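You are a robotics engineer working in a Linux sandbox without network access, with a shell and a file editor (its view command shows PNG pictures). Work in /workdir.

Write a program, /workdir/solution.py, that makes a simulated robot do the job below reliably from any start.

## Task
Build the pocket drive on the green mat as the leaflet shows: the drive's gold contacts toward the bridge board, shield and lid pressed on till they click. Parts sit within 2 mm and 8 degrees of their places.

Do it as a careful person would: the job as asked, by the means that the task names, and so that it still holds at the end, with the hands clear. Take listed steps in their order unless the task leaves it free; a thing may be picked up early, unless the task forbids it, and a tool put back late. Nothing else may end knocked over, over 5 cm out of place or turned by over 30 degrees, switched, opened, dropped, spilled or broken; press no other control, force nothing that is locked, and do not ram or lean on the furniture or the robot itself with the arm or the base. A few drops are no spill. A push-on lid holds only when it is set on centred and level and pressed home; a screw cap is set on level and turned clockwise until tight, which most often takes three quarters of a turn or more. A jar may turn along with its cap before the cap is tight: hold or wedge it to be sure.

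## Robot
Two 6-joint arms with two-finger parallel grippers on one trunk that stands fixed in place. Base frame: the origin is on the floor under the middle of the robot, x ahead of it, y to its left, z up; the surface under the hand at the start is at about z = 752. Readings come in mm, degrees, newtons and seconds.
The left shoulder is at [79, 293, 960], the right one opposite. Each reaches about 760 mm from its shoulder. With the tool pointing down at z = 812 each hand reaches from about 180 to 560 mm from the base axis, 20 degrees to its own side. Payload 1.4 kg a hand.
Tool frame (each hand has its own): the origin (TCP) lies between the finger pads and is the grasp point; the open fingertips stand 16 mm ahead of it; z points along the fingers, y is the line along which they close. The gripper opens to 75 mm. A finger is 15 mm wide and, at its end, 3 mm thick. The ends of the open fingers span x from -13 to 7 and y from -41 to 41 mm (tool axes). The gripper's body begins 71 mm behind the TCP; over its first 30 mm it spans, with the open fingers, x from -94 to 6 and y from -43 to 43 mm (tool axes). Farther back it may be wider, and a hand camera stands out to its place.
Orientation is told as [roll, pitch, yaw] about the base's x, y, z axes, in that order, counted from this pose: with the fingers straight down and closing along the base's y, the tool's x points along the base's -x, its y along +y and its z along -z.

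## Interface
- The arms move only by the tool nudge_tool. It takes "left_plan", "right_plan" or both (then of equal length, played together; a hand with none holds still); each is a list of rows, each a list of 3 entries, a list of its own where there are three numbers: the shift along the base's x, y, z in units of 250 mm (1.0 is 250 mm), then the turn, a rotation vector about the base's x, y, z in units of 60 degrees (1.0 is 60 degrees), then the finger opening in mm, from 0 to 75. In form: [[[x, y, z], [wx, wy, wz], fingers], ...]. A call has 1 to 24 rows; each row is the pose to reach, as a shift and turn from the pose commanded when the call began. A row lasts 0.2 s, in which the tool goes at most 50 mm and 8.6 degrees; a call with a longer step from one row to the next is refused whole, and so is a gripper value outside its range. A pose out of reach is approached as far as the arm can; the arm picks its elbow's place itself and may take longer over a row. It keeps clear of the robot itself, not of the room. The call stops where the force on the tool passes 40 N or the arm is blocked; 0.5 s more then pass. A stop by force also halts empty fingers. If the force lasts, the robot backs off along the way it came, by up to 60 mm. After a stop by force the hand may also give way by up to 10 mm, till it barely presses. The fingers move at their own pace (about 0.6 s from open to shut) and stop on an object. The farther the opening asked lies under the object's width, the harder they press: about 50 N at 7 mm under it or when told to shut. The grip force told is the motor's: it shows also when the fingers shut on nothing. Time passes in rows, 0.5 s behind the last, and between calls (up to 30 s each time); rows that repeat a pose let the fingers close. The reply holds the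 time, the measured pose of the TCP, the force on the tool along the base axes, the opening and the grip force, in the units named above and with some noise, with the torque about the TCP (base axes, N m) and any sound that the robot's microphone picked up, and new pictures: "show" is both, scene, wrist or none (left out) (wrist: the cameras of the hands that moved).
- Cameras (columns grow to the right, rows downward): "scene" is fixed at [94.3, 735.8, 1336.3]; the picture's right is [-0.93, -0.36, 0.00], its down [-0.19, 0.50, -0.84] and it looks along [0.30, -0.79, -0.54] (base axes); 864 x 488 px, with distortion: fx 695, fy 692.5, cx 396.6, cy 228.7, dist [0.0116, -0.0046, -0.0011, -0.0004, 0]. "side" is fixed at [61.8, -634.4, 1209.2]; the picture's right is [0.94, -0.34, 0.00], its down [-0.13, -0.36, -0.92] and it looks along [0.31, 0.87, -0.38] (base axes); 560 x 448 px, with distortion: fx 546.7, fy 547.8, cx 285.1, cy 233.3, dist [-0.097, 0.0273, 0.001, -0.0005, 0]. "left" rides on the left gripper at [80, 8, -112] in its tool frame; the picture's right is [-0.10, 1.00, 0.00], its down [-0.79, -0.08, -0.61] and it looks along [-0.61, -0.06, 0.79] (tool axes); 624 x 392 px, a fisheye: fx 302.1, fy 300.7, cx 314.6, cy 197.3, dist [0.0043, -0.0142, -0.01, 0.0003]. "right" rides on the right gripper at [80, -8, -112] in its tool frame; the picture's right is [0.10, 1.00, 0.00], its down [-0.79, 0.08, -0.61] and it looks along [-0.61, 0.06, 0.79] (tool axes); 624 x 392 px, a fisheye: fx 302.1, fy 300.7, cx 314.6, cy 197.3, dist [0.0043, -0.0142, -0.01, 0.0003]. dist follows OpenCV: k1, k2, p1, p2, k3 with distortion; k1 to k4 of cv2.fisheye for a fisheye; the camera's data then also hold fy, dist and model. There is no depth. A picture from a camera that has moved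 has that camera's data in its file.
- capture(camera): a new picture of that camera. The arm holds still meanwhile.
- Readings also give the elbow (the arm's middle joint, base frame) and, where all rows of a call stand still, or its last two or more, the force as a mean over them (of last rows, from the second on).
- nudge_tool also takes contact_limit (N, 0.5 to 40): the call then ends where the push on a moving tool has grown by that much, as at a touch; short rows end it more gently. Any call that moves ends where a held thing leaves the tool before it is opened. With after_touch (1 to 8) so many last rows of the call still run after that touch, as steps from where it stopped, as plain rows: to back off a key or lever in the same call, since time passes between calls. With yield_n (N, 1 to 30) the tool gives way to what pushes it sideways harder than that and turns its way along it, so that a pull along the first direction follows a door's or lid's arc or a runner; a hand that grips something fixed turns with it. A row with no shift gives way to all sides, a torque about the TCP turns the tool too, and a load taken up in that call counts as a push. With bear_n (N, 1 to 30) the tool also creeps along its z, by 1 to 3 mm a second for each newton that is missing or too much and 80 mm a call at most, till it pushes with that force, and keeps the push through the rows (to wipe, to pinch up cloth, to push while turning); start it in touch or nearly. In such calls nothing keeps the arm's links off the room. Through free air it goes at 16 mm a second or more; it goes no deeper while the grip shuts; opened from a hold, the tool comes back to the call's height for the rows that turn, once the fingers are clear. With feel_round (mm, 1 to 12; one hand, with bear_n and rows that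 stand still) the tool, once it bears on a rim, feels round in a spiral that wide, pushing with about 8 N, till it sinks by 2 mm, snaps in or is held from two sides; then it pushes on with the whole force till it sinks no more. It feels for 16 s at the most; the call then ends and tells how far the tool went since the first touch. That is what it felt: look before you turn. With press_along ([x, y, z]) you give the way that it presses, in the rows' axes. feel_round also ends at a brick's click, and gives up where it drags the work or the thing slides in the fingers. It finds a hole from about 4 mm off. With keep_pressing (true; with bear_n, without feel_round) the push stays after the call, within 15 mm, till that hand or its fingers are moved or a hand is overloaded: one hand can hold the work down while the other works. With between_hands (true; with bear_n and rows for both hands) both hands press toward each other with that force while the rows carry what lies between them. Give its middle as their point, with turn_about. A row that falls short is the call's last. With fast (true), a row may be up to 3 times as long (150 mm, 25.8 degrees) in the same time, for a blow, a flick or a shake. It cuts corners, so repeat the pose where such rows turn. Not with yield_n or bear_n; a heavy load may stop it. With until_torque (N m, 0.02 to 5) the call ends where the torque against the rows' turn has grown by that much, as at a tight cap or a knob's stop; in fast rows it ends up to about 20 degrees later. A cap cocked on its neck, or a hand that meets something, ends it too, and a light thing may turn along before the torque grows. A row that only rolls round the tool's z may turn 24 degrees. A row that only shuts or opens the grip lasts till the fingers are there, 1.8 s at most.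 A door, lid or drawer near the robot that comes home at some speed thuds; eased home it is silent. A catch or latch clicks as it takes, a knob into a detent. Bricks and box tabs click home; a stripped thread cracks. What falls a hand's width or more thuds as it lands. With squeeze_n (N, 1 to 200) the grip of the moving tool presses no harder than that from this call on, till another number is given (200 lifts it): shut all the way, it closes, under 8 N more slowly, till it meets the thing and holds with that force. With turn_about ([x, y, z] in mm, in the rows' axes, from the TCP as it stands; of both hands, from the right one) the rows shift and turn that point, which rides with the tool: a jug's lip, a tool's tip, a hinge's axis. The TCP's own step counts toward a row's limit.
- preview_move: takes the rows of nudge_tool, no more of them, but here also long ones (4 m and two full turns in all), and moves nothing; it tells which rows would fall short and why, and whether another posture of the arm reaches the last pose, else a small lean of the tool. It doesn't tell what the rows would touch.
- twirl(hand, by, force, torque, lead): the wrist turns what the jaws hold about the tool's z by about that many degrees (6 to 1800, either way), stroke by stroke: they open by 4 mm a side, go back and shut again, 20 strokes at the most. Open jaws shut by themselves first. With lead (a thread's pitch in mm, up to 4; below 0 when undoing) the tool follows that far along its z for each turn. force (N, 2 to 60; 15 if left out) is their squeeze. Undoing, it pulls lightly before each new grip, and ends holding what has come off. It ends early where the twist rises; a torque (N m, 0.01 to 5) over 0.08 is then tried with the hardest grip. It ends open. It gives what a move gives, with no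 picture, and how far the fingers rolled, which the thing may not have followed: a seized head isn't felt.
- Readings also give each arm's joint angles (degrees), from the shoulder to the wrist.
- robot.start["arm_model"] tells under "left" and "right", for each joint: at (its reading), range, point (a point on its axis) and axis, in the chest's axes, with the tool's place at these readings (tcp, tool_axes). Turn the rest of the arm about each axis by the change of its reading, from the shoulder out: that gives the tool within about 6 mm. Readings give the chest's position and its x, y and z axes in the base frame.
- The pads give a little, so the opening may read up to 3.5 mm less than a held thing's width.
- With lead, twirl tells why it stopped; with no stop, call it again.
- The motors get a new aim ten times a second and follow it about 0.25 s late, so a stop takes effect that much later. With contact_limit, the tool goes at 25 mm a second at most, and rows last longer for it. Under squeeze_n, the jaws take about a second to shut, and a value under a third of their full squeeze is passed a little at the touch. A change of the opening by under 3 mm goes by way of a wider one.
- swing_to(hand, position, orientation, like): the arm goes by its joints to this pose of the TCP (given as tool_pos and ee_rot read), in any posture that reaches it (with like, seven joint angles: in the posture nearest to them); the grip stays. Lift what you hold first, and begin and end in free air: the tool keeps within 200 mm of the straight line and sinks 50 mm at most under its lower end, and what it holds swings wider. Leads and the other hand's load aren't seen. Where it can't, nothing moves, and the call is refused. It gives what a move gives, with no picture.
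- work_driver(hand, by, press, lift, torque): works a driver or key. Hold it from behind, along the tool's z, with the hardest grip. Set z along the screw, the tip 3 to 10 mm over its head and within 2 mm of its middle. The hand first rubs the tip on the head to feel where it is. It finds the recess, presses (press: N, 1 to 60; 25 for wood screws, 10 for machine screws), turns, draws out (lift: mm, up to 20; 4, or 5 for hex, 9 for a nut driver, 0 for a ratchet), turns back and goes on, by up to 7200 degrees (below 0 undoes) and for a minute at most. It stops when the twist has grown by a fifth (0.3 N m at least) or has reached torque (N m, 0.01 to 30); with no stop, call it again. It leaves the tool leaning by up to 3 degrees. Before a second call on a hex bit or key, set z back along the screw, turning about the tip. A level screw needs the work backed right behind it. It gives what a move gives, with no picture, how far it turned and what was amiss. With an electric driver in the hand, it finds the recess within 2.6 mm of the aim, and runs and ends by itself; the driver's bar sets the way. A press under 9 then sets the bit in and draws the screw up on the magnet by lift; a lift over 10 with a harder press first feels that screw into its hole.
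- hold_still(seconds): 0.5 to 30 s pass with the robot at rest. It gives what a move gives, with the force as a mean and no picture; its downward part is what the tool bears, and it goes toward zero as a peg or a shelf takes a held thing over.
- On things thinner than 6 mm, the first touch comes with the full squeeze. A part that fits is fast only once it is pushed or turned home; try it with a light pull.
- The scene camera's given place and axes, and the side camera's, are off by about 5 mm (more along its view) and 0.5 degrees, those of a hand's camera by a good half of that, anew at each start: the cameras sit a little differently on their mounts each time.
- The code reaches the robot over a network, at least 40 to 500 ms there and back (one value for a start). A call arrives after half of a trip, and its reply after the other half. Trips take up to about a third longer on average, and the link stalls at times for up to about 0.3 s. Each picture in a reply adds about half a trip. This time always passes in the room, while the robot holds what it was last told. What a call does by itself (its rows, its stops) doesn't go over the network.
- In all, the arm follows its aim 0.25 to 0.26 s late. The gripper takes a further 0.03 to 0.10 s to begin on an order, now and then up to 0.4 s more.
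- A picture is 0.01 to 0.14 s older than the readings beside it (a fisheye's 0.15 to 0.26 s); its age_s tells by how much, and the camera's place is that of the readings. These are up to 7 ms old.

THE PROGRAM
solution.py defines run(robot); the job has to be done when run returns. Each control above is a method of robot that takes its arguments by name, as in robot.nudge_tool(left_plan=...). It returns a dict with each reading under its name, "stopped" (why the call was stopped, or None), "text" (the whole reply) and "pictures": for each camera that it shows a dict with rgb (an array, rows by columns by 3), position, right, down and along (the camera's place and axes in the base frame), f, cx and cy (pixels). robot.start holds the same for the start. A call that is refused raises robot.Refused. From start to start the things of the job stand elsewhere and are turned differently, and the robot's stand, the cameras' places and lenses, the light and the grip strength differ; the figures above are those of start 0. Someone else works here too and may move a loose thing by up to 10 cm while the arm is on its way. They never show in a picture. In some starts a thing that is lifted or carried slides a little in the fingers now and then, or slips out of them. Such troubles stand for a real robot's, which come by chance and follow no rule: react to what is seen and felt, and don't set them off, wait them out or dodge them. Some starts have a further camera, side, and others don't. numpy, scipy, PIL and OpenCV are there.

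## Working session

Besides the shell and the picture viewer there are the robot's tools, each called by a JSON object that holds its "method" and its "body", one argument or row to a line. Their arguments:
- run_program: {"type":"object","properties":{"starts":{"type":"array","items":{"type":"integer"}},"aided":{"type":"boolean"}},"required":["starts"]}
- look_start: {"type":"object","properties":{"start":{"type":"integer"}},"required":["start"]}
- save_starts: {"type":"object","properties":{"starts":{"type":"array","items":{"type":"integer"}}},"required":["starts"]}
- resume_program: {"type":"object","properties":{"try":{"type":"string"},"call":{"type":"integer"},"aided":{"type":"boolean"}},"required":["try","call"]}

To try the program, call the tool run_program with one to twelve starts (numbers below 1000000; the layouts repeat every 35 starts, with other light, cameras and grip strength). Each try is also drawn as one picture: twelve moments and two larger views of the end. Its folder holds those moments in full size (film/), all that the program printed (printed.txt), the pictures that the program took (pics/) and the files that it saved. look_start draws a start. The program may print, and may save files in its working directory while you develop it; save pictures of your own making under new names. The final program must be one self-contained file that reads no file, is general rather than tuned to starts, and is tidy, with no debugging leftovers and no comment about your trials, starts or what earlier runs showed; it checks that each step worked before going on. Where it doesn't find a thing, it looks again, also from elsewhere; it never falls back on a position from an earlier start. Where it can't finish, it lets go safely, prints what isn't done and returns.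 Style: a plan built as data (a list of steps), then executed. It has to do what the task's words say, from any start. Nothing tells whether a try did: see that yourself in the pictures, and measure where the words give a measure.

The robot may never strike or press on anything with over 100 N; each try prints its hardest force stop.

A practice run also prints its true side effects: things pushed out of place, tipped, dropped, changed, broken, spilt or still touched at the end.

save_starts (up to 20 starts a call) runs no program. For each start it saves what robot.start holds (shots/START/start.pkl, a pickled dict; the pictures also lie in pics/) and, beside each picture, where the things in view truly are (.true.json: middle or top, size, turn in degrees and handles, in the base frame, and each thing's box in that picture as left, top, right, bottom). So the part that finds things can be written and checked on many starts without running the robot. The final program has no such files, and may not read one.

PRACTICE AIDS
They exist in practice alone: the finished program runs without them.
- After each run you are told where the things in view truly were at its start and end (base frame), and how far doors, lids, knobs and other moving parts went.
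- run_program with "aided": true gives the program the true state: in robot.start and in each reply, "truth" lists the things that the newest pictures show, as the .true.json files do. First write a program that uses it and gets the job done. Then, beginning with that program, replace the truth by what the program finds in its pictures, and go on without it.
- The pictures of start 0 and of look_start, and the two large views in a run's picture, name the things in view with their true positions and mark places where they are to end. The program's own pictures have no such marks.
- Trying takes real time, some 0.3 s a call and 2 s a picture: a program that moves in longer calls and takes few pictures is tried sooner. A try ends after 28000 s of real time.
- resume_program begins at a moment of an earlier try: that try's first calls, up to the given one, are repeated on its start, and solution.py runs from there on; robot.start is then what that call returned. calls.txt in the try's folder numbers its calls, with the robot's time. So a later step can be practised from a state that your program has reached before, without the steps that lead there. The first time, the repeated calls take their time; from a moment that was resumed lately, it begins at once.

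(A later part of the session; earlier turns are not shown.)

```bash
cd /workdir; cat src/f_plan.py; sed -n 303,322p src/g_job.py
```

```text
# ---------------------------------------------------------------- choosing arms, grips and places

PITCHES = (0, 8, -8, 16, -16, 24, -24, 32, -31, 38, 46)
ROLLS = {DRIVE: (0, 2.5, -2.5, 5, -5, 9, -9, 13, -13), LID: (0, 2, -2, 4, -4, 6.5, -6.5)}
PICK_GAPS, RELEASE_GAP = (12.0, 6.5), 5.5
DETOUR = 6.0
VIEW_HEIGHT, NEIGHBOURS = TABLE + 38.0, TABLE + 48.0
# The lower edges of the fingers' roots, the gripper's body and the camera, in the hand's frame.
BULK = np.array([(x, y, 68.0) for x in (-6, 94) for y in (-45, -15, 15, 45)] + [(66, y, 62.0) for y in (-30, 0, 30)]
                + [(x, y, z) for x, z in ((-90, 120.0), (-108, 134.0)) for y in (-20, 20)])

OVERSHOOT = 2.5
TOUCH_SPOT = (-11.0, 0.0, FLOOR)
# The lid and the drive go in one end first. Their ways, as (shift outward, height, lean) of that end's edge:
LID_EDGE, LID_HOOKED = 53.2, (2.0, 3.0, 4.5)
LID_WAY = [(0.0, 3.0, 4.5), (-2.2, 3.0, 4.5), (-4.5, 3.0, 4.5), (-5.0, 2.2, 3.0), (-5.0, 1.4, 1.5), (-4.8, 0.0, 0.0),
           (-4.6, -OVERSHOOT, 0.0)]
DRIVE_HOVER, DRIVE_HOOKED = (-2.3, 12.0, 4.5), (-2.3, 5.5, 4.5)
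DRIVE_WAY_IN = [(-0.3, 5.5, 4.5), (1.6, 5.5, 4.5), (1.6, 5.0, 4.5), (1.4, 2.5, 4.5), (1.2, 0.0, 4.5)]
DRIVE_WAY_DOWN = [(0.8, -0.5, 3.0), (0.5, -1.0, 1.5), (0.3, -1.5, 0.0), (0.3, -OVERSHOOT, 0.0)]


def end_first(seat, edge, step):
    """A part's pose near its seat, with the end at x = `edge` lower than the other."""
    (shift, height, lean), way = step, np.sign(edge)
    return seat @ pose((edge + shift * way, 0, height), (0, lean * way, 0)) @ flat(-edge, 0, 0)


def lid_aside(seat, grip):
    """A pose of the held lid from which the camera sees one end of the case."""
    return moved(seat, (0, 0, 14.0)) @ grip @ flat(24, 0, 0) @ inv(grip)


def stations(kind, seat, grip):
    """The poses in the case, besides its seat, that a part passes while it is fitted."""
    if kind is LID:
        return [lid_aside(seat, grip), end_first(seat, LID_EDGE, LID_HOOKED)]
    if kind is DRIVE:
        return [end_first(seat, edge * kind.half[0], DRIVE_HOOKED) for edge in (1, -1)]
    return [pose(TOUCH_SPOT, seat[:3, :3])]


@functools.lru_cache(None)
def finger_points(opening):
    """Points on the lower part of both fingers, in the hand's frame."""
    points = []
    for z in (0, 1, 3, 5, 8, 12, 18, 25, 36, 48, 58):
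        back, thickness = (np.interp(z, (0, 1, 25, 58), sizes) for sizes in ((4.8, 6.7, 26.9, 49), (2.3, 2.7, 7.5, 20.7)))
        for share in np.linspace(0, 1, 6):
            outer = thickness + share * (min(thickness, 3) - thickness)
            points += [(share * (back + 5.5) - 5.5, s * (opening / 2 + y), z) for s in (1, -1) for y in (0, outer)]
    return np.array(points)


class Grips:
    """All ways to hold a kind of part. Those that lean or are off centre cost more; they serve to reach farther.

    `picks` are the hand poses for taking the part up; they differ from `poses` where the hand rolls sideways for that.
    """

    def __init__(self, kind):
        ways = []
        for number, hold in enumerate(kind.holds):
            T, width = hold.pose, hold.width
            slides = (0, 14, -14, 28, -28) + (40, -40) * (kind is not DRIVE) if width > 50 else (0,)
            pitches = [pitch for pitch in PITCHES if abs(pitch) <= hold.pitch]
            for pitch, slide, roll in itertools.product(pitches, slides, ROLLS.get(kind, (0,))):
                raised = max(0.0, 5.5 * abs(math.sin(math.radians(pitch))) - hold.sink)
                lean = pose((slide, 0, raised), (0, -pitch, 0))
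                sink = max(0.0, T[2, 3] + width / 2 * abs(math.sin(math.radians(roll))) - kind.half[2] + 3.2)
                cost = hold.cost + (pitch / 9) ** 2 + (slide / 16) ** 2 + T[2, 3] / 10 + 2.5 * abs(roll)
                ways.append((T @ lean, T @ pose((0, 0, -sink * bool(roll)), (roll, 0, 0)) @ lean, width, cost, number,
                             hold.firm and abs(pitch) <= 8 and abs(slide) <= 14 and not roll))
        self.poses, self.picks, self.widths, self.costs, self.holds, self.exact = map(np.array, zip(*ways))
        self.on_pick = [np.array([carry(T, np.vstack([finger_points(min(75.0, width + gap)), BULK]))
                                  for T, width in zip(self.picks, self.widths)]) for gap in PICK_GAPS]

    def fingers(self, gap):
        return np.array([carry(T, finger_points(width + gap)) for T, width in zip(self.poses, self.widths)])


@dataclass
class Move:
    """One arm takes a part by a grip to a goal: a spot on the mat or, if `seat` is given, a seat in the case."""
    cost: float
    arm: Arm
    thing: Thing
    hold: int
    pick: np.ndarray
    grip: np.ndarray
    width: float
    opening: float
    goal: np.ndarray
    seat: np.ndarray = None
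    final: bool = True


class Planner:
    def __init__(self, world):
        self.world = world
        self.grips = {kind: Grips(kind) for kinds in LIES.values() for kind in kinds}

    def strain(self, arm, hands, margin=0.0):
        """Cost of true hand poses: 0 well within reach, infinite out of it or too near the leaflet's stand."""
        room = arm.room(hands) - margin
        bulk = BULK @ np.swapaxes(hands[..., :3, :3], -1, -2) + hands[..., None, :3, 3]
        low, high = self.world.mat_bounds()
        clear = (bulk[..., 0] - 0.4 * (bulk[..., 2] - TABLE) < high[0] + 30).all(-1)
        costs = np.where((room > 3) & clear, np.square(np.maximum(0, 14 - room) / 7), np.inf)
        if bulk[..., 2].min() < NEIGHBOURS:
            beside = ((bulk[..., 2] < NEIGHBOURS) & ((bulk[..., 1] < low[1] - 15) | (bulk[..., 1] > high[1] + 15))).any(-1)
            costs = costs + 30.0 * (beside | hits(bulk, self.world.boxes(), 6.0))
            costs = costs + np.where(bulk[..., 2].min(-1) < TABLE + 7, np.inf, 0)
        shortfalls = sum((norm(hands[..., :3, 3] - T[:3, 3], axis=-1) < 25)
                         & (norm(hands[..., :3, :3] - T[:3, :3], axis=(-2, -1)) < 0.35) for T in arm.shortfalls)
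        return costs + np.where(shortfalls > 1, np.inf, 15.0 * shortfalls)

    def goal_strain(self, arm, kind, goals, grips, seat=None):
        """Cost of holding a part at goals. If these are poses of a seat, the work round it has to be in reach too."""
        if seat is None:
            return self.strain(arm, goals @ grips)
        return np.max([self.strain(arm, goals @ grips, 7.0)]
                      + [self.strain(arm, goals @ (inv(seat) @ T @ grips)) for T in stations(kind, seat, grips)], 0)

    def crowding(self, thing):
        """For each opening and each grip, the cost of what stands in the fingers' way where a thing lies."""
        place, costs = thing.place, []
        boxes = self.world.boxes(thing, thing.middle) + [(place @ T, half) for T, half in thing.riders]
        boxes = [(T, half) for T, half in boxes if norm(T[:2, 3] - place[:2, 3]) < 130 + norm(half[:2])]
        for points in self.grips[thing.kind].on_pick:
            fingers = carry(place, points)
            costs.append(2.0 * len(costs) + 2.0 * hits(fingers, boxes, 4.0)
                         + 30.0 * hits(fingers, boxes, 0.5) + np.where(fingers[..., 2].min(1) < TABLE - 1, np.inf, 0))
        return np.array(costs)

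    def pick_costs(self, arm, thing, crowding):
        """Cost of each grip on a thing where it lies."""
        grips = self.grips[thing.kind]
        failures = sum(12.0 * (grips.holds == hold) for hold in thing.failed_holds)
        return grips.costs + crowding.min(0) + failures + self.strain(arm, thing.place @ grips.picks)

    def seat_costs(self, kind, seat):
        """Cost of each grip at a seat: the fingers have to find room, and the camera has to see the case."""
        grips = self.grips[kind]
        earlier = [k for k in list(SEATS)[:list(SEATS).index(kind)] if not self.world.inside(k)]
        blocks = self.world.case.shape.blocks + [b.at(T) for k in earlier for T in SEATS[k][:COUNTS[k]] for b in k.shape.blocks]
        boxes = [box for block in blocks for box in block_boxes(block)]
        fingers = carry(seat, np.concatenate([grips.fingers(0), grips.fingers(RELEASE_GAP)], 1)[grips.exact])
        hidden = np.maximum(0, inv(seat @ grips.poses[grips.exact])[:, 0, 3]) / 12
        costs = np.full(len(grips.exact), np.inf)
        costs[grips.exact] = np.where(hits(fingers, boxes, 0.5), np.inf, hidden + 1.5 * hits(fingers, boxes, 1.5))
        return costs

    def carry_costs(self, arm, kind, costs, goals, seat=None):
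        """Cost of each goal with each grip; only the cheapest grips are worked out."""
        chosen = [i for i in np.argsort(costs)[:16] if np.isfinite(costs[i])]
        total = np.full((len(goals), len(costs)), np.inf)
        for i in chosen:
            total[:, i] = costs[i] + self.goal_strain(arm, kind, goals, self.grips[kind].poses[i], seat)
        return total

    def best_move(self, thing, goals, extra=0.0, grip_costs=0.0, seat=None):
        """The cheapest move of a thing to one of these goals, each with its extra cost."""
        grips, crowding, moves = self.grips[thing.kind], self.crowding(thing), []
        for arm in self.world.arms:
            costs = self.carry_costs(arm, thing.kind, self.pick_costs(arm, thing, crowding) + grip_costs, goals, seat)
            costs += np.reshape(extra, (-1, 1)) + 0.3 * (arm is not self.world.active)
            goal, i = np.unravel_index(costs.argmin(), costs.shape)
            opening = min(75.0, grips.widths[i] + PICK_GAPS[crowding[:, i].argmin()])
            moves.append(Move(costs[goal, i], arm, thing, grips.holds[i], grips.picks[i], grips.poses[i], grips.widths[i],
                              opening, goals[goal], seat))
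        return min(moves, key=lambda move: move.cost)

    def free_spots(self, thing, ample=34.0):
        """Poses on the mat where a thing would lie with room for the fingers round it, and how cramped they are."""
        world, kind = self.world, thing.kind
        room, (low, high) = world.free_room(thing), world.mat_bounds()
        spots = np.array([flat(x, y, TABLE, yaw) for x in np.arange(low[0] + 30, high[0] - 30, 18)
                          for y in np.arange(low[1] + 30, high[1] - 30, 18) for yaw in range(0, 360, 30)])
        outline = np.array([(x * kind.half[0], y * kind.half[1], 0, 1) for x in np.linspace(-1, 1, 7) for y in (-1, 0, 1)])
        cells = np.round(((spots @ outline.T)[:, :2] - world.plot.corner[:, None]) / world.plot.step).astype(int)
        least = room[np.clip(cells[:, 0], 0, room.shape[0] - 1), np.clip(cells[:, 1], 0, room.shape[1] - 1)].min(1)
        roomy = least >= min(16, least.max())
        return spots[roomy], np.square(np.maximum(0, ample - least[roomy]) / 12) + np.where(least.max() < 6, np.inf, 0)

    def handy_spots(self, thing, ample=34.0):
        """Free spots, a cost for how cramped and far they are, and one that is low where both arms get at them well."""
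        spots, cramped = self.free_spots(thing, ample)
        reach = [self.strain(arm, spots @ self.grips[thing.kind].poses[0]) for arm in self.world.arms]
        far = norm(spots[:, :2, 3] - thing.place[:2, 3], axis=1) / 300
        return spots, cramped + far, np.minimum(reach, 10).sum(0)

    def onward_costs(self, kind, spots, targets):
        """For each spot, the least cost of taking a part from there to one of the (goal, grip costs, seat) targets."""
        grips, best = self.grips[kind], np.full(len(spots), np.inf)
        for arm in self.world.arms:
            at_goal = np.min([grips.costs + costs + self.goal_strain(arm, kind, goal, grips.poses, seat)
                              for goal, costs, seat in targets], 0)
            best = np.minimum(best, self.carry_costs(arm, kind, at_goal, spots).min(1))
        return best

    def by_way_of_mat(self, thing, targets):
        """The move to a free spot from which the targets are best reached; failing that, to a handier spot."""
        spots, costs, unhandy = self.handy_spots(thing)
        onward = np.minimum(self.onward_costs(thing.kind, spots, targets), 30 + unhandy)
        move = self.best_move(thing, spots, costs + onward)
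        move.cost, move.final = move.cost + DETOUR, False
        return move

    def toward_seat(self, things, seats):
        """The next move that gets one of these things into one of these seats."""
        targets = [(self.world.case.place @ seat, self.seat_costs(things[0].kind, seat), seat) for seat in seats]
        moves = [self.best_move(thing, goal[None], 0.0, costs, seat) for thing in things for goal, costs, seat in targets]
        if min(move.cost for move in moves) > DETOUR + 1:
            moves += [self.by_way_of_mat(thing, targets) for thing in things]
        return reachable(min(moves, key=lambda move: move.cost))

    def tips(self, kind):
        """The poses in which a lying part is set down to fall toward upright, and the cost of each grip for that."""
        grips = self.grips[kind]
        for vector in kind.turns:
            turn = pose(turn=vector)
            turn[2, 3] = -carry(turn, kind.shape.points)[:, 2].min()
            after = turn @ grips.poses
            fitting = (np.abs(grips.poses[:, :3, 1] @ vector) > 0.9 * norm(vector)) & (after[:, 2, 2] > 0.68)
            fitting &= (after[:, 2, :3] @ BULK.T + after[:, 2, 3:]).min(1) > 7
            yield turn, np.where(fitting, 0.0, np.inf)

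    def toward_upright(self, thing):
        """The next move for an upset part: tipped over toward upright if that can be done, else onto the free mat."""
        kind, tips = thing.kind, list(self.tips(thing.kind))
        spots, costs, unhandy = self.handy_spots(thing, 60.0 if tips else 34.0)
        if tips and tilt_of(thing.place) < 22:
            move = min((self.best_move(thing, spots @ turn, costs + unhandy / 2, fitting) for turn, fitting in tips),
                       key=lambda move: move.cost)
            if move.cost < 55:
                return move
        onward = [self.carry_costs(arm, kind, self.grips[kind].costs + fitting, spots).min(1)
                  for arm in self.world.arms for _, fitting in tips]
        onward = np.minimum(np.min(onward, 0), 80) if tips else 0.0
        return reachable(self.best_move(thing, spots, 2 * costs + unhandy + onward))

    def rest_for(self, arm):
        """A free spot for the part that an arm holds."""
        thing = arm.held
        spots, costs, unhandy = self.handy_spots(thing)
        costs = costs + unhandy / 2 + self.strain(arm, spots @ thing.move.grip)
        return reachable(dataclasses.replace(thing.move, cost=costs.min(), goal=spots[costs.argmin()], seat=None))

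    def site_costs(self, sites, todo):
        """For each pose of the case, about what the work that is left would cost. `todo` holds (kind, seats) pairs."""
        total = np.zeros(len(sites))
        crowding = {thing: self.crowding(thing) for thing in self.world.known()}
        picks = {(arm, thing): self.pick_costs(arm, thing, crowding[thing]) for arm in self.world.arms for thing in crowding}
        for kind, seats in todo:
            best = np.full(len(sites), np.inf)
            for seat in seats:
                at_seat = self.seat_costs(kind, seat)
                for arm in self.world.arms:
                    direct = np.min([picks[arm, t] for t in self.world.known(kind)] + [self.grips[kind].costs + DETOUR], 0)
                    best = np.minimum(best, self.carry_costs(arm, kind, direct + at_seat, sites @ seat, seat).min(1))
            total += best
        return total

    def toward_site(self, todo, content):
        """The next move of the case toward a good place to build, or None if it may stay.

        If `content`, it stays wherever the work can be done at all.
        """
        case = self.world.case
        stay = self.site_costs(case.place[None], todo)[0]
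        if content and np.isfinite(stay):
            return None
        spots, cramped = self.free_spots(case)
        costs = self.site_costs(spots, todo) + cramped
        if stay <= costs.min() + 2 * DETOUR and np.isfinite(stay):
            return None
        if not np.isfinite(costs).any():
            raise Trouble("there is no free place within reach for the case")
        move = self.best_move(case, spots, costs)
        if move.cost > costs.min() + 40:
            move = self.by_way_of_mat(case, [(spots[i], costs[i] - costs.min(), None) for i in np.argsort(costs)[:12]])
        return None if stay <= move.cost + DETOUR / 2 and np.isfinite(stay) else reachable(move)

    def presser(self, top):
        """(arm, hand pose) for pressing down on a spot."""
        hands = np.array([top @ flat(0, 0, 0, yaw) for yaw in range(0, 360, 45)])
        options = [(cost + 1.5 * (arm is not self.world.active) + abs(wrap(yaw_of(hand) - yaw_of(arm.hand))) / 60, arm, hand)
                   for arm in self.world.arms if self.world.close_looks[arm] >= 4
                   for cost, hand in zip(self.strain(arm, hands), hands)]
        cost, arm, hand = min(options, key=lambda option: option[0])
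        if not np.isfinite(cost):
            raise Trouble("the spot to press is out of reach")
        return arm, hand

    def viewpoint(self, arm, point, distance, unlike=(), lean=0.0):
        """(cost, hand pose) from which the arm's camera sees a point well, if possible turned away from some yaws."""
        eye, hands, costs = inv(arm.tips)[:3, 3], [], []
        leans = [*itertools.product((0, 12, 24, -12), (0,), (16, 25)), (36, 0, 16), (42, 0, 16)]
        leans += itertools.product((0, 18), (25, -25, 40, -40), (20,))
        for (pitch, roll, slant), yaw in itertools.product(leans, range(0, 360, 15)):
            ray = np.array([math.sin(math.radians(slant)), 0, -math.cos(math.radians(slant))])
            turn = turn_about(2, yaw) @ turn_about(0, roll) @ turn_about(1, -pitch)
            hands.append(pose(point - turn @ (eye + distance * ray), turn))
            hands[-1][2, 3] = max(hands[-1][2, 3], VIEW_HEIGHT + 0.6 * abs(roll))
            alike = sum(max(0, 90 - abs(wrap(yaw - other))) / 15 for other in unlike)
            costs.append(((pitch - lean) / 12) ** 2 + (roll / 10) ** 2 + slant / 30 + alike)
        hands = np.array(hands)
        joints = arm.joints_for(hands)
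        costs = costs + self.strain(arm, hands) + np.abs(joints - arm.joints).mean(1) / 40 + np.abs(joints[:, 5]) / 150
        return costs.min() + 1.5 * (arm is not self.world.active), hands[costs.argmin()]


def reachable(move):
    if not np.isfinite(move.cost):
        raise Trouble(f"no way was found to move the {move.thing.kind.name}")
    return move

    def lower(self, arm, where, height, touching=False):
        """Brings the held part down to this height over a pose in the case, where it may be `touching` something."""
        goal = moved(where, (0, 0, height))
        arm.drop_to(self.hand_for(arm, goal), max(8.0, CLEAR - goal[2, 3]))
        arm.learn_lag(touching)

    def touch_down(self, move):
        """Rests a small part on the case's floor to learn how high it sits in the fingers, and regrips it if need be."""
        arm, thing, spot = move.arm, move.thing, pose(TOUCH_SPOT, move.seat[:3, :3])
        for _ in range(3):
            self.lower(arm, spot, -3.5, touching=True)
            for _ in range(3):
                if arm.pressing() < 2.2:
                    arm.shift(2.0, look=True)
            off = self.observe(arm, spot)
            thing.in_hand = thing.gripped = thing.in_hand @ flat(0, 0, -off[2])
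            wrong = (inv(thing.in_hand) - move.grip)[2, 3]
            trace("touch", off, "pressing", arm.pressing(), "grip off by", wrong)
            self.check_held(self.last_sight)
```

```bash
cd /workdir; cat src/a_geom.py src/a_trace.py src/b_vision.py
```

```text
"""Builds the pocket drive: bridge board, shield, four bumpers, drive and lid go onto the lower case half."""
import copy
import dataclasses
import functools
import itertools
import math
import re
from dataclasses import dataclass

import cv2
import numpy as np
from scipy.linalg import block_diag
from scipy.spatial.transform import Rotation

cv2.setNumThreads(1)

# ---------------------------------------------------------------- poses (4 x 4, mm and degrees)

inv = np.linalg.inv
norm = np.linalg.norm


def rot(vector):
    return Rotation.from_rotvec(np.radians(vector)).as_matrix()


def pose(shift=(0, 0, 0), turn=(0, 0, 0)):
    T = np.eye(4)
    T[:3, :3] = turn if np.ndim(turn) == 2 else rot(turn)
    T[:3, 3] = shift
    return T


def flat(x, y, z, yaw=0.0):
    return pose((x, y, z), (0, 0, yaw))


def from_six(six):
    return pose(six[:3], six[3:])


def to_six(T):
    return np.r_[T[:3, 3], Rotation.from_matrix(T[:3, :3]).as_rotvec(degrees=True)]


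def carry(T, points):
    return np.asarray(points, float) @ T[:3, :3].T + T[:3, 3]


def moved(T, shift):
    return pose(T[:3, 3] + shift, T[:3, :3])


def yaw_of(T):
    return math.degrees(math.atan2(T[1, 0] - T[0, 1], T[0, 0] + T[1, 1]))


def tilt_of(T):
    return math.degrees(math.acos(min(1.0, max(-1.0, T[2, 2]))))


def wrap(angle, period=360.0):
    return (angle + period / 2) % period - period / 2


def spread(*sigmas):
    """Information matrix of independent errors with these standard deviations."""
    return np.diag(1.0 / np.square(np.array(sigmas, float)))


def seen_from(T, info):
    """An information matrix on small moves in one frame, for small moves of what has the pose T in that frame."""
    change = np.kron(np.eye(2), T[:3, :3])
    change[:3, 3:] = np.radians(np.cross(T[:3, 3], T[:3, :3].T).T)
    return change.T @ info @ change




TRACE = {"clock": 0.0, "calls": 0, "fits": 0, "truth": []}


def trace(*items):
    def short(item):
        if isinstance(item, np.ndarray):
            return np.array2string(item, precision=2, suppress_small=True, max_line_width=200)
        if isinstance(item, (list, tuple)):
            return "(" + " ".join(map(short, item)) + ")"
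        return f"{item:.2f}" if isinstance(item, (float, np.floating)) else str(item)
    with open("trace.txt", "a") as f:
        f.write(f"{TRACE['calls']} " + " ".join(map(short, items)) + "\n")


def trace_call(arm, aim, reply):
    TRACE["calls"] += 1
    if reply.get("truth"):
        TRACE["truth"] = reply["truth"]
    odd = [line for line in reply["text"].split("\n") if not line.startswith(("left", "right", "clock", "chest", "force stops")) or "reach" in line]
    trace("  .", arm.name[0], reply["clock"], np.r_[arm.hand[:3, 3], yaw_of(arm.hand)].round(1),
          "miss", (arm.read[:3, 3] - aim[:3, 3]).round(1), "F", arm.force, "w", arm.width, reply[arm.name + "_grip_force"],
          "q", np.delete(reply[arm.name + "_joint angles"], 2).round().astype(int), "PIC" * bool(reply["pictures"]), reply["stopped"] or "", *odd)
    import pickle
    with open("calls.pkl", "ab") as f:
        pickle.dump(dict(call=TRACE["calls"], arm=arm.name, aim=aim, read=arm.read, hand=arm.hand, errors=arm.errors,
                         reply={k: v for k, v in reply.items() if k not in ("pictures", "text")}), f)


def trace_truth(*words):
    case = next((t for t in TRACE["truth"] if t["name"] == "lower case half"), None)
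    out = []
    for t in TRACE["truth"]:
        if any(w in t["name"] for w in words) and abs(t["centre"][1]) < 330 and t["name"].split()[0] not in ("parts", "donor", "board", "burnt"):
            text = f"{t['centre'][0]:.0f},{t['centre'][1]:.0f} y{t['yaw']:.0f}"
            if case and t is not case and math.dist(t["centre"][:2], case["centre"][:2]) < 62:
                xy = carry(inv(flat(*case["centre"], case["yaw"])), t["centre"])
                text = f"in {xy[0]:.1f},{xy[1]:.1f} y{wrap(t['yaw'] - case['yaw']):.0f}"
            out.append(f"{t['name'].split()[-1]} {text} t{t['tilt']} z{t['foot_top_z'][0] - 752:.0f}")
    if out:
        trace("    truth", " | ".join(out))


def trace_fit(sight, shape, fit, guess, tag):
    import pickle
    TRACE["fits"] += 1
    if fit is not None and not tag.startswith(("measure", "hunt")):
        trace(tag, to_six(inv(guess) @ fit.T), fit.misfit, fit.seen)
    with open("fits.pkl", "ab") as f:
        pickle.dump(dict(call=TRACE["calls"], tag=tag, arm=sight.arm.name, blocks=[tuple(vars(b).values()) for b in shape.blocks], guess=guess,
                         T=None if fit is None else fit.T, misfit=fit and fit.misfit, tips=sight.arm.tips, width=sight.arm.width,
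                         gain=sight.gain, camera=sight.camera, in_hand=sight.arm.held and sight.arm.held.in_hand,
                         held=sight.arm.held and sight.arm.held.kind.name), f)

# ---------------------------------------------------------------- pictures and model fitting

SIDE_SHADE = 0.42


class View:
    """One picture with its lens and the camera pose that came with it."""

    def __init__(self, picture):
        self.rgb = np.ascontiguousarray(picture["rgb"][..., :3])
        self.height, self.width = self.rgb.shape[:2]
        self.focal = np.array([picture["f"], picture.get("fy", picture["f"])], float)
        self.centre = np.array([picture["cx"], picture["cy"]], float)
        self.dist = np.array(picture.get("dist", np.zeros(5)), float)
        self.fisheye = picture.get("model") == "fisheye"
        axes = np.column_stack([picture[k] for k in ("right", "down", "along")])
        self.hidden, self.smaller = None, {}
        self.told = pose(picture["position"], Rotation.from_matrix(axes).as_matrix())

    def shrunk(self, factor):
        if factor == 1:
            return self
        if factor not in self.smaller:
            small = self.smaller[factor] = copy.copy(self)
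            small.width, small.height = self.width // factor, self.height // factor
            small.rgb = cv2.resize(self.rgb[:small.height * factor, :small.width * factor],
                                   (small.width, small.height), interpolation=cv2.INTER_AREA)
            small.focal, small.centre = self.focal / factor, (self.centre + 0.5) / factor - 0.5
            if self.hidden is not None:
                small.hidden = cv2.resize(self.hidden.astype(np.float32), (small.width, small.height),
                                          interpolation=cv2.INTER_AREA) > 0.2
        return self.smaller[factor]

    def masked(self, hidden):
        """The same picture with these pixels left out of all fits."""
        other = copy.copy(self)
        other.hidden = hidden if self.hidden is None else hidden | self.hidden
        other.smaller = {}
        return other

    def _bend(self, angle):
        k, a2 = self.dist, angle * angle
        return 1 + a2 * (k[0] + a2 * (k[1] + a2 * (k[2] + a2 * k[3])))

    def _warp(self, xy):
        k1, k2, p1, p2, k3 = self.dist
        x, y = xy[..., 0], xy[..., 1]
        r2 = x * x + y * y
        gain = 1 + r2 * (k1 + r2 * (k2 + r2 * k3))
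        return np.stack([x * gain + 2 * p1 * x * y + p2 * (r2 + 2 * x * x),
                         y * gain + 2 * p2 * x * y + p1 * (r2 + 2 * y * y)], -1)

    def project(self, points):
        """Pixels of points given in the camera's frame."""
        xy, z = points[..., :2], points[..., 2]
        if self.fisheye:
            r = np.hypot(xy[..., 0], xy[..., 1]) + 1e-6
            angle = np.minimum(np.arctan2(r, z), 1.4)
            xy = xy * (angle * self._bend(angle) / r)[..., None]
        else:
            xy = self._warp(np.clip(xy / np.maximum(z, 1.0)[..., None], -1.2, 1.2))
        return xy * self.focal + self.centre

    def rays(self, pixels):
        bent = (np.asarray(pixels, float) - self.centre) / self.focal
        if self.fisheye:
            r = np.hypot(bent[..., 0], bent[..., 1]) + 1e-9
            angle = r
            for _ in range(4):
                angle = r / self._bend(angle)
            return np.concatenate([bent * (np.sin(angle) / r)[..., None], np.cos(angle)[..., None]], -1)
        xy = bent
        for _ in range(5):
            xy = xy + bent - self._warp(xy)
        return np.concatenate([xy, np.ones_like(xy[..., :1])], -1)

    def inside(self, pixels, border=2):
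        u, v = pixels[..., 0], pixels[..., 1]
        ok = (u >= border) & (v >= border) & (u < self.width - border) & (v < self.height - border)
        if self.fisheye:
            ok &= np.hypot(u - self.centre[0], v - self.centre[1]) < 0.48 * self.width
        return ok

    def on_plane(self, camera, pixels, height):
        """Where the rays of these pixels meet a level plane."""
        rays = self.rays(pixels) @ camera[:3, :3].T
        return camera[:3, 3] + rays * ((height - camera[2, 3]) / np.minimum(rays[..., 2:], -1e-3))


def rect(x0, x1, y0, y1, radius=0.0):
    x0, x1, y0, y1 = min(x0, x1), max(x0, x1), min(y0, y1), max(y0, y1)
    corners = [(x1 - radius, y1 - radius), (x0 + radius, y1 - radius),
               (x0 + radius, y0 + radius), (x1 - radius, y0 + radius)]
    steps = (0, 30, 60, 90) if radius else (0,)
    return np.array([(x + radius * math.cos(math.radians(90 * i + a)), y + radius * math.sin(math.radians(90 * i + a)))
                     for i, (x, y) in enumerate(corners) for a in steps])


def disc(x, y, radius):
    angles = np.radians(np.arange(15, 360, 30))
    return np.column_stack([x + radius * np.cos(angles), y + radius * np.sin(angles)])


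@dataclass
class Block:
    """An upright prism; `top` tapers it, `hole` makes it a ring. The name's first word is its material."""
    name: str
    outline: np.ndarray
    z0: float
    z1: float
    top: np.ndarray = None
    hole: np.ndarray = None

    def at(self, T):
        """The same block after a level move."""
        outline, top, hole = (None if ring is None else ring @ T[:2, :2].T + T[:2, 3]
                              for ring in (self.outline, self.top, self.hole))
        return Block(self.name, outline, self.z0 + T[2, 3], self.z1 + T[2, 3], top, hole)


class Shape:
    """Blocks cut into level slices, so that drawing from the bottom up hides what has to be hidden.

    `stance` may lean the whole.
    """

    def __init__(self, blocks, stance=pose()):
        self.blocks = blocks
        self.names = ["ground"]
        faces = []
        levels = sorted({round(z, 3) for b in blocks for z in (b.z0, b.z1)})
        for block in blocks:
            top = block.outline if block.top is None else block.top
            rings = [(block.outline, top)] + ([] if block.hole is None else [(block.hole[::-1],) * 2])
            cuts = [z for z in levels if block.z0 - 1e-3 <= z <= block.z1 + 1e-3]
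            for low, high in zip(cuts, cuts[1:]):
                for foot, head in rings:
                    under, over = (self._ring(foot + (head - foot) * (z - block.z0) / (block.z1 - block.z0), z)
                                   for z in (low, high))
                    for i in range(len(foot)):
                        quad = np.array([under[i - 1], under[i], over[i], over[i - 1]])
                        normal = np.cross(quad[1] - quad[0], quad[3] - quad[0])
                        side = round(math.atan2(normal[1], normal[0]) / (math.pi / 2)) % 4
                        faces.append(([quad], normal / norm(normal), high, f"{block.name.split()[0]} side {side}"))
            faces.append(([self._ring(head, block.z1) for _, head in rings], np.array([0, 0, 1.0]),
                          block.z1 + 0.002, f"{block.name} top"))
        faces = [([carry(stance, loop) for loop in f[0]], stance[:3, :3] @ f[1], *f[2:]) for f in faces]
        self.names += sorted({f[3] for f in faces})
        self.label = np.array([self.names.index(f[3]) for f in faces] + [0])
        stuffs = sorted({name.split()[0] for name in self.names})
        self.shading = np.array([[(SIDE_SHADE if "side" in name else 1.0) * (name.split()[0] == stuff)
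                                  for stuff in stuffs] for name in self.names], np.float32)
        self.normal = np.array([f[1] for f in faces])
        self.middle = np.array([f[0][0].mean(0) for f in faces])
        self.rank = np.array([f[2] for f in faces])
        self.span = np.array([(f[0][0][:, 2].min(), f[0][0][:, 2].max()) for f in faces])
        points, self.loops, count = [], [], 0
        for face in faces:
            self.loops.append([])
            for loop in face[0]:
                points.append(self._dense(loop))
                self.loops[-1].append(slice(count, count + len(points[-1])))
                count += len(points[-1])
        self.points = np.vstack(points)

    @staticmethod
    def _ring(outline, z):
        return np.column_stack([outline, np.full(len(outline), z)])

    @staticmethod
    def _dense(loop):
        return np.vstack([np.linspace(a, b, int(norm(b - a) / 9) + 1, endpoint=False)
                          for a, b in zip(loop, np.roll(loop, -1, 0))])

    def draw(self, view, T, box, zoom):
        """Numbers of the faces in drawing order for each sample of the box, and that order."""
        eye = inv(T)[:3, 3] - self.middle
        front = np.flatnonzero((eye * self.normal).sum(1) > 0)
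        order = front[np.lexsort((-norm(eye[front], axis=1), self.rank[front]))]
        pixels = (view.project(carry(T, self.points)) - box[:2] + 0.5) * zoom - 0.5
        fixed = np.round(pixels * 16).astype(np.int32)
        canvas = np.zeros((box[3] * zoom, box[2] * zoom), np.uint16)
        for number, face in enumerate(order, 1):
            cv2.fillPoly(canvas, [fixed[s] for s in self.loops[face]], number, cv2.LINE_8, 4)
        return canvas, np.r_[-1, order]

    def cover(self, view, T, grow=0):
        canvas, _ = self.draw(view, T, np.array([0, 0, view.width, view.height]), 1)
        return cv2.dilate((canvas > 0).astype(np.uint8), np.ones((2 * grow + 1,) * 2, np.uint8)) > 0


@dataclass
class Fit:
    T: np.ndarray
    info: np.ndarray
    misfit: float = 1.0
    seen: float = 0.0
    colours: dict = None
    explained: float = 0.0


def compare(view, shape, T, blur, merge, tile, sharp):
    """Draws the shape with the face colours that suit the picture best, and gives the misfit and its slope."""
    pixels = view.project(carry(T, shape.points))
    share = view.inside(pixels).mean()
    pad = 3 + 2 * blur
    low = np.maximum(pixels.min(0) - pad, 0).astype(int)
    size = (np.minimum(pixels.max(0) + pad, (view.width, view.height)) - low).astype(int) + 1
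    if share < 0.15 or size.min() < 6:
        return None
    tiles = np.maximum(np.round(size / tile), 1).astype(int)
    edge = -(-size // tiles)
    w, h = edge * tiles
    box = np.r_[low, w, h]
    zoom = 4 if w * h > 6000 or merge else 6
    canvas, order = shape.draw(view, T, box, zoom)
    used, compact = np.unique(shape.label[order], return_inverse=True)
    cells = (np.arange(h * zoom)[:, None] // zoom * w + np.arange(w * zoom) // zoom) * len(used)
    cover = np.bincount((cells + compact[canvas]).ravel(), minlength=w * h * len(used))
    cover = cover.reshape(h, w, -1).astype(np.float32) / zoom ** 2
    if len(used) < 2:
        return None
    shading = shape.shading[used]
    shading = shading[:, shading.any(0)]
    if merge:
        cover, shading = cover @ shading, np.eye(shading.shape[1], dtype=np.float32)
    cover = cv2.GaussianBlur(cover, (0, 0), math.hypot(blur, sharp))

    u, v = np.meshgrid(np.arange(w) + low[0], np.arange(h) + low[1])
    valid = view.inside(np.dstack([u, v]))
    u, v = np.minimum(u, view.width - 1), np.minimum(v, view.height - 1)
    if view.hidden is not None:
        valid &= ~view.hidden[v, u]
    mass = cv2.GaussianBlur(valid.astype(np.float32), (0, 0), blur)
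    image = cv2.GaussianBlur(view.rgb[v, u] * valid[..., None].astype(np.float32), (0, 0), blur)
    image /= np.maximum(mass, 1e-3)[..., None]
    du, dv = (cv2.Sobel(cover, -1, i, 1 - i, ksize=1, scale=0.5) for i in (1, 0))
    near = np.einsum("ijk,ijk->ij", du, du) + np.einsum("ijk,ijk->ij", dv, dv) > (0.012 / (blur + 1)) ** 2
    weight = near * valid * np.clip(2 * mass - 1, 0, 1)
    if weight.sum() < 40:
        return None

    # Each pixel moves with the point of the uppermost face around it.
    uppermost = cv2.dilate(canvas[zoom // 2::zoom, zoom // 2::zoom], np.ones((5, 5), np.uint8))
    face = order[uppermost][near]
    eye = inv(T)
    rays = view.rays(np.column_stack([u[near], v[near]])) @ eye[:3, :3].T
    slant = np.minimum((rays * shape.normal[face]).sum(1), -1e-4)
    z = eye[2, 3] + rays[:, 2] * ((shape.middle[face] - eye[:3, 3]) * shape.normal[face]).sum(1) / slant
    z = np.where(face < 0, shape.span.mean(), np.clip(z, *shape.span[face].T))
    points = eye[:3, 3] + rays * ((z - eye[2, 3]) / np.minimum(rays[:, 2], -1e-3))[:, None]
    seen_at = carry(T, points)
    origin = view.project(seen_at)
    shifts = np.stack([view.project(seen_at + 0.01 * T[:3, k]) - origin for k in range(3)], 1) * 100
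    flow = np.zeros((h, w, 2, 6), np.float32)
    flow[near] = np.concatenate([shifts.transpose(0, 2, 1),
                                 np.radians(np.cross(points[:, None], shifts.transpose(0, 2, 1)))], -1)

    def split(a):
        a = a.reshape(tiles[1], edge[1], tiles[0], edge[0], -1).transpose(0, 2, 1, 3, 4)
        return a.reshape(tiles.prod(), edge.prod(), -1)

    busy = split(weight).sum((1, 2)) > 3
    A, du, dv, image, flow, base = (split(a)[busy].astype(np.float32) for a in (cover, du, dv, image, flow, weight))
    weight = base
    ridge, slack = (np.eye(n, dtype=np.float32) for n in shading.shape)
    for _ in range(2):
        Aw = (A * weight).transpose(0, 2, 1)
        gram, pull = Aw @ A, Aw @ image
        mean = (image * weight).sum((0, 1)) / weight.sum()
        shaded = shading @ np.linalg.solve(shading.T @ gram.sum(0) @ shading + 0.1 * slack,
                                           shading.T @ pull.sum(0) + 0.1 * mean)
        overall = np.linalg.solve(gram.sum(0) + ridge, pull.sum(0) + shaded)
        colours = np.linalg.solve(gram + 3 * ridge, pull + 3 * overall)
        rest = image - A @ colours
        scatter = (rest * weight).reshape(-1, 3).T @ rest.reshape(-1, 3) / weight.sum()
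        white = np.linalg.cholesky(inv(scatter + np.eye(3) * (1 + 0.03 * np.trace(scatter)))).astype(np.float32)
        weight = base / (1 + np.square(rest @ white).sum(-1, keepdims=True) / 8)
    colours, odd = colours @ white, rest @ white
    slope = -((du @ colours)[..., None] * flow[:, :, None, :6] + (dv @ colours)[..., None] * flow[:, :, None, 6:])
    slope = slope.reshape(len(A), -1, 18)
    slope -= A @ np.linalg.solve(gram + 3 * ridge, Aw @ slope)
    slope = slope.reshape(-1, 6)
    scaled = slope * np.repeat(weight.ravel(), 3)[:, None] / (12 * (blur ** 2 + sharp ** 2))
    plain = image - (image * base).sum(1, keepdims=True) / base.sum(1, keepdims=True)
    fit = Fit(T, (scaled.T @ slope).astype(float),
              misfit=float(np.sqrt((rest ** 2 * base).sum() / (plain ** 2 * base).sum())),
              seen=float(share * base.sum() / near.sum()),
              colours={} if merge else {shape.names[k]: (c, float(n)) for k, c, n in zip(used, overall, (A * base).sum((0, 1)))},
              explained=float(((plain ** 2 - rest ** 2) * base).sum()))
    return fit, (scaled.T @ odd.ravel()).astype(float)


def refine(view, shape, guess, prior, reach=2, tile=24, start=None, fine=True, steps=8):
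    """Pose of the shape in the camera's frame.

    `prior` tells how firmly the guess holds, in the shape's axes; `reach` is how many pixels it may be off.
    """
    T, fit = guess if start is None else start, None
    stages = [(k, 1.0, True) for k in (8, 4, 2, 1) if 2 * k <= reach] + [(1, 0.6, False)] * fine
    for factor, blur, merge in stages:
        small = view.shrunk(factor)
        for _ in range(steps):
            result = compare(small, shape, T, blur, merge, 2 * tile if merge else tile, 0.4 + 0.5 / factor)
            if result is None:
                if factor == 1:
                    return None
                break
            fit, pull = result
            step = np.linalg.solve(fit.info + prior, pull - prior @ to_six(inv(guess) @ T))
            change = np.abs(small.project(carry(T @ from_six(step), shape.points[::7]))
                            - small.project(carry(T, shape.points[::7]))).max()
            T = T @ from_six(step * min(1.0, 2.5 / max(change, 1e-6)))
            if change < (0.3 if merge else 0.1):
                break
    fit.T = T
    return fit


def refine_twice(view, shape, guess, prior, reach, start=None):
    """As `refine`. A fit that comes out much nearer or farther than the guess has to beat one from the guessed depth."""
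    fit = refine(view, shape, guess, prior, reach, start=start)
    if fit is None:
        return None
    off, eye, top = inv(guess) @ fit.T, inv(guess)[:3, 3], shape.span.max()
    ray = carry(off, (0, 0, top)) - eye
    if abs(ray[2] + eye[2] - top) < 0.02 * eye[2]:
        return fit
    spot = eye + ray * (top - eye[2]) / ray[2]
    other = refine(view, shape, guess, prior, 4, start=guess @ flat(*spot[:2], 0, yaw_of(off)))
    return other if other is not None and other.misfit < fit.misfit else fit
```

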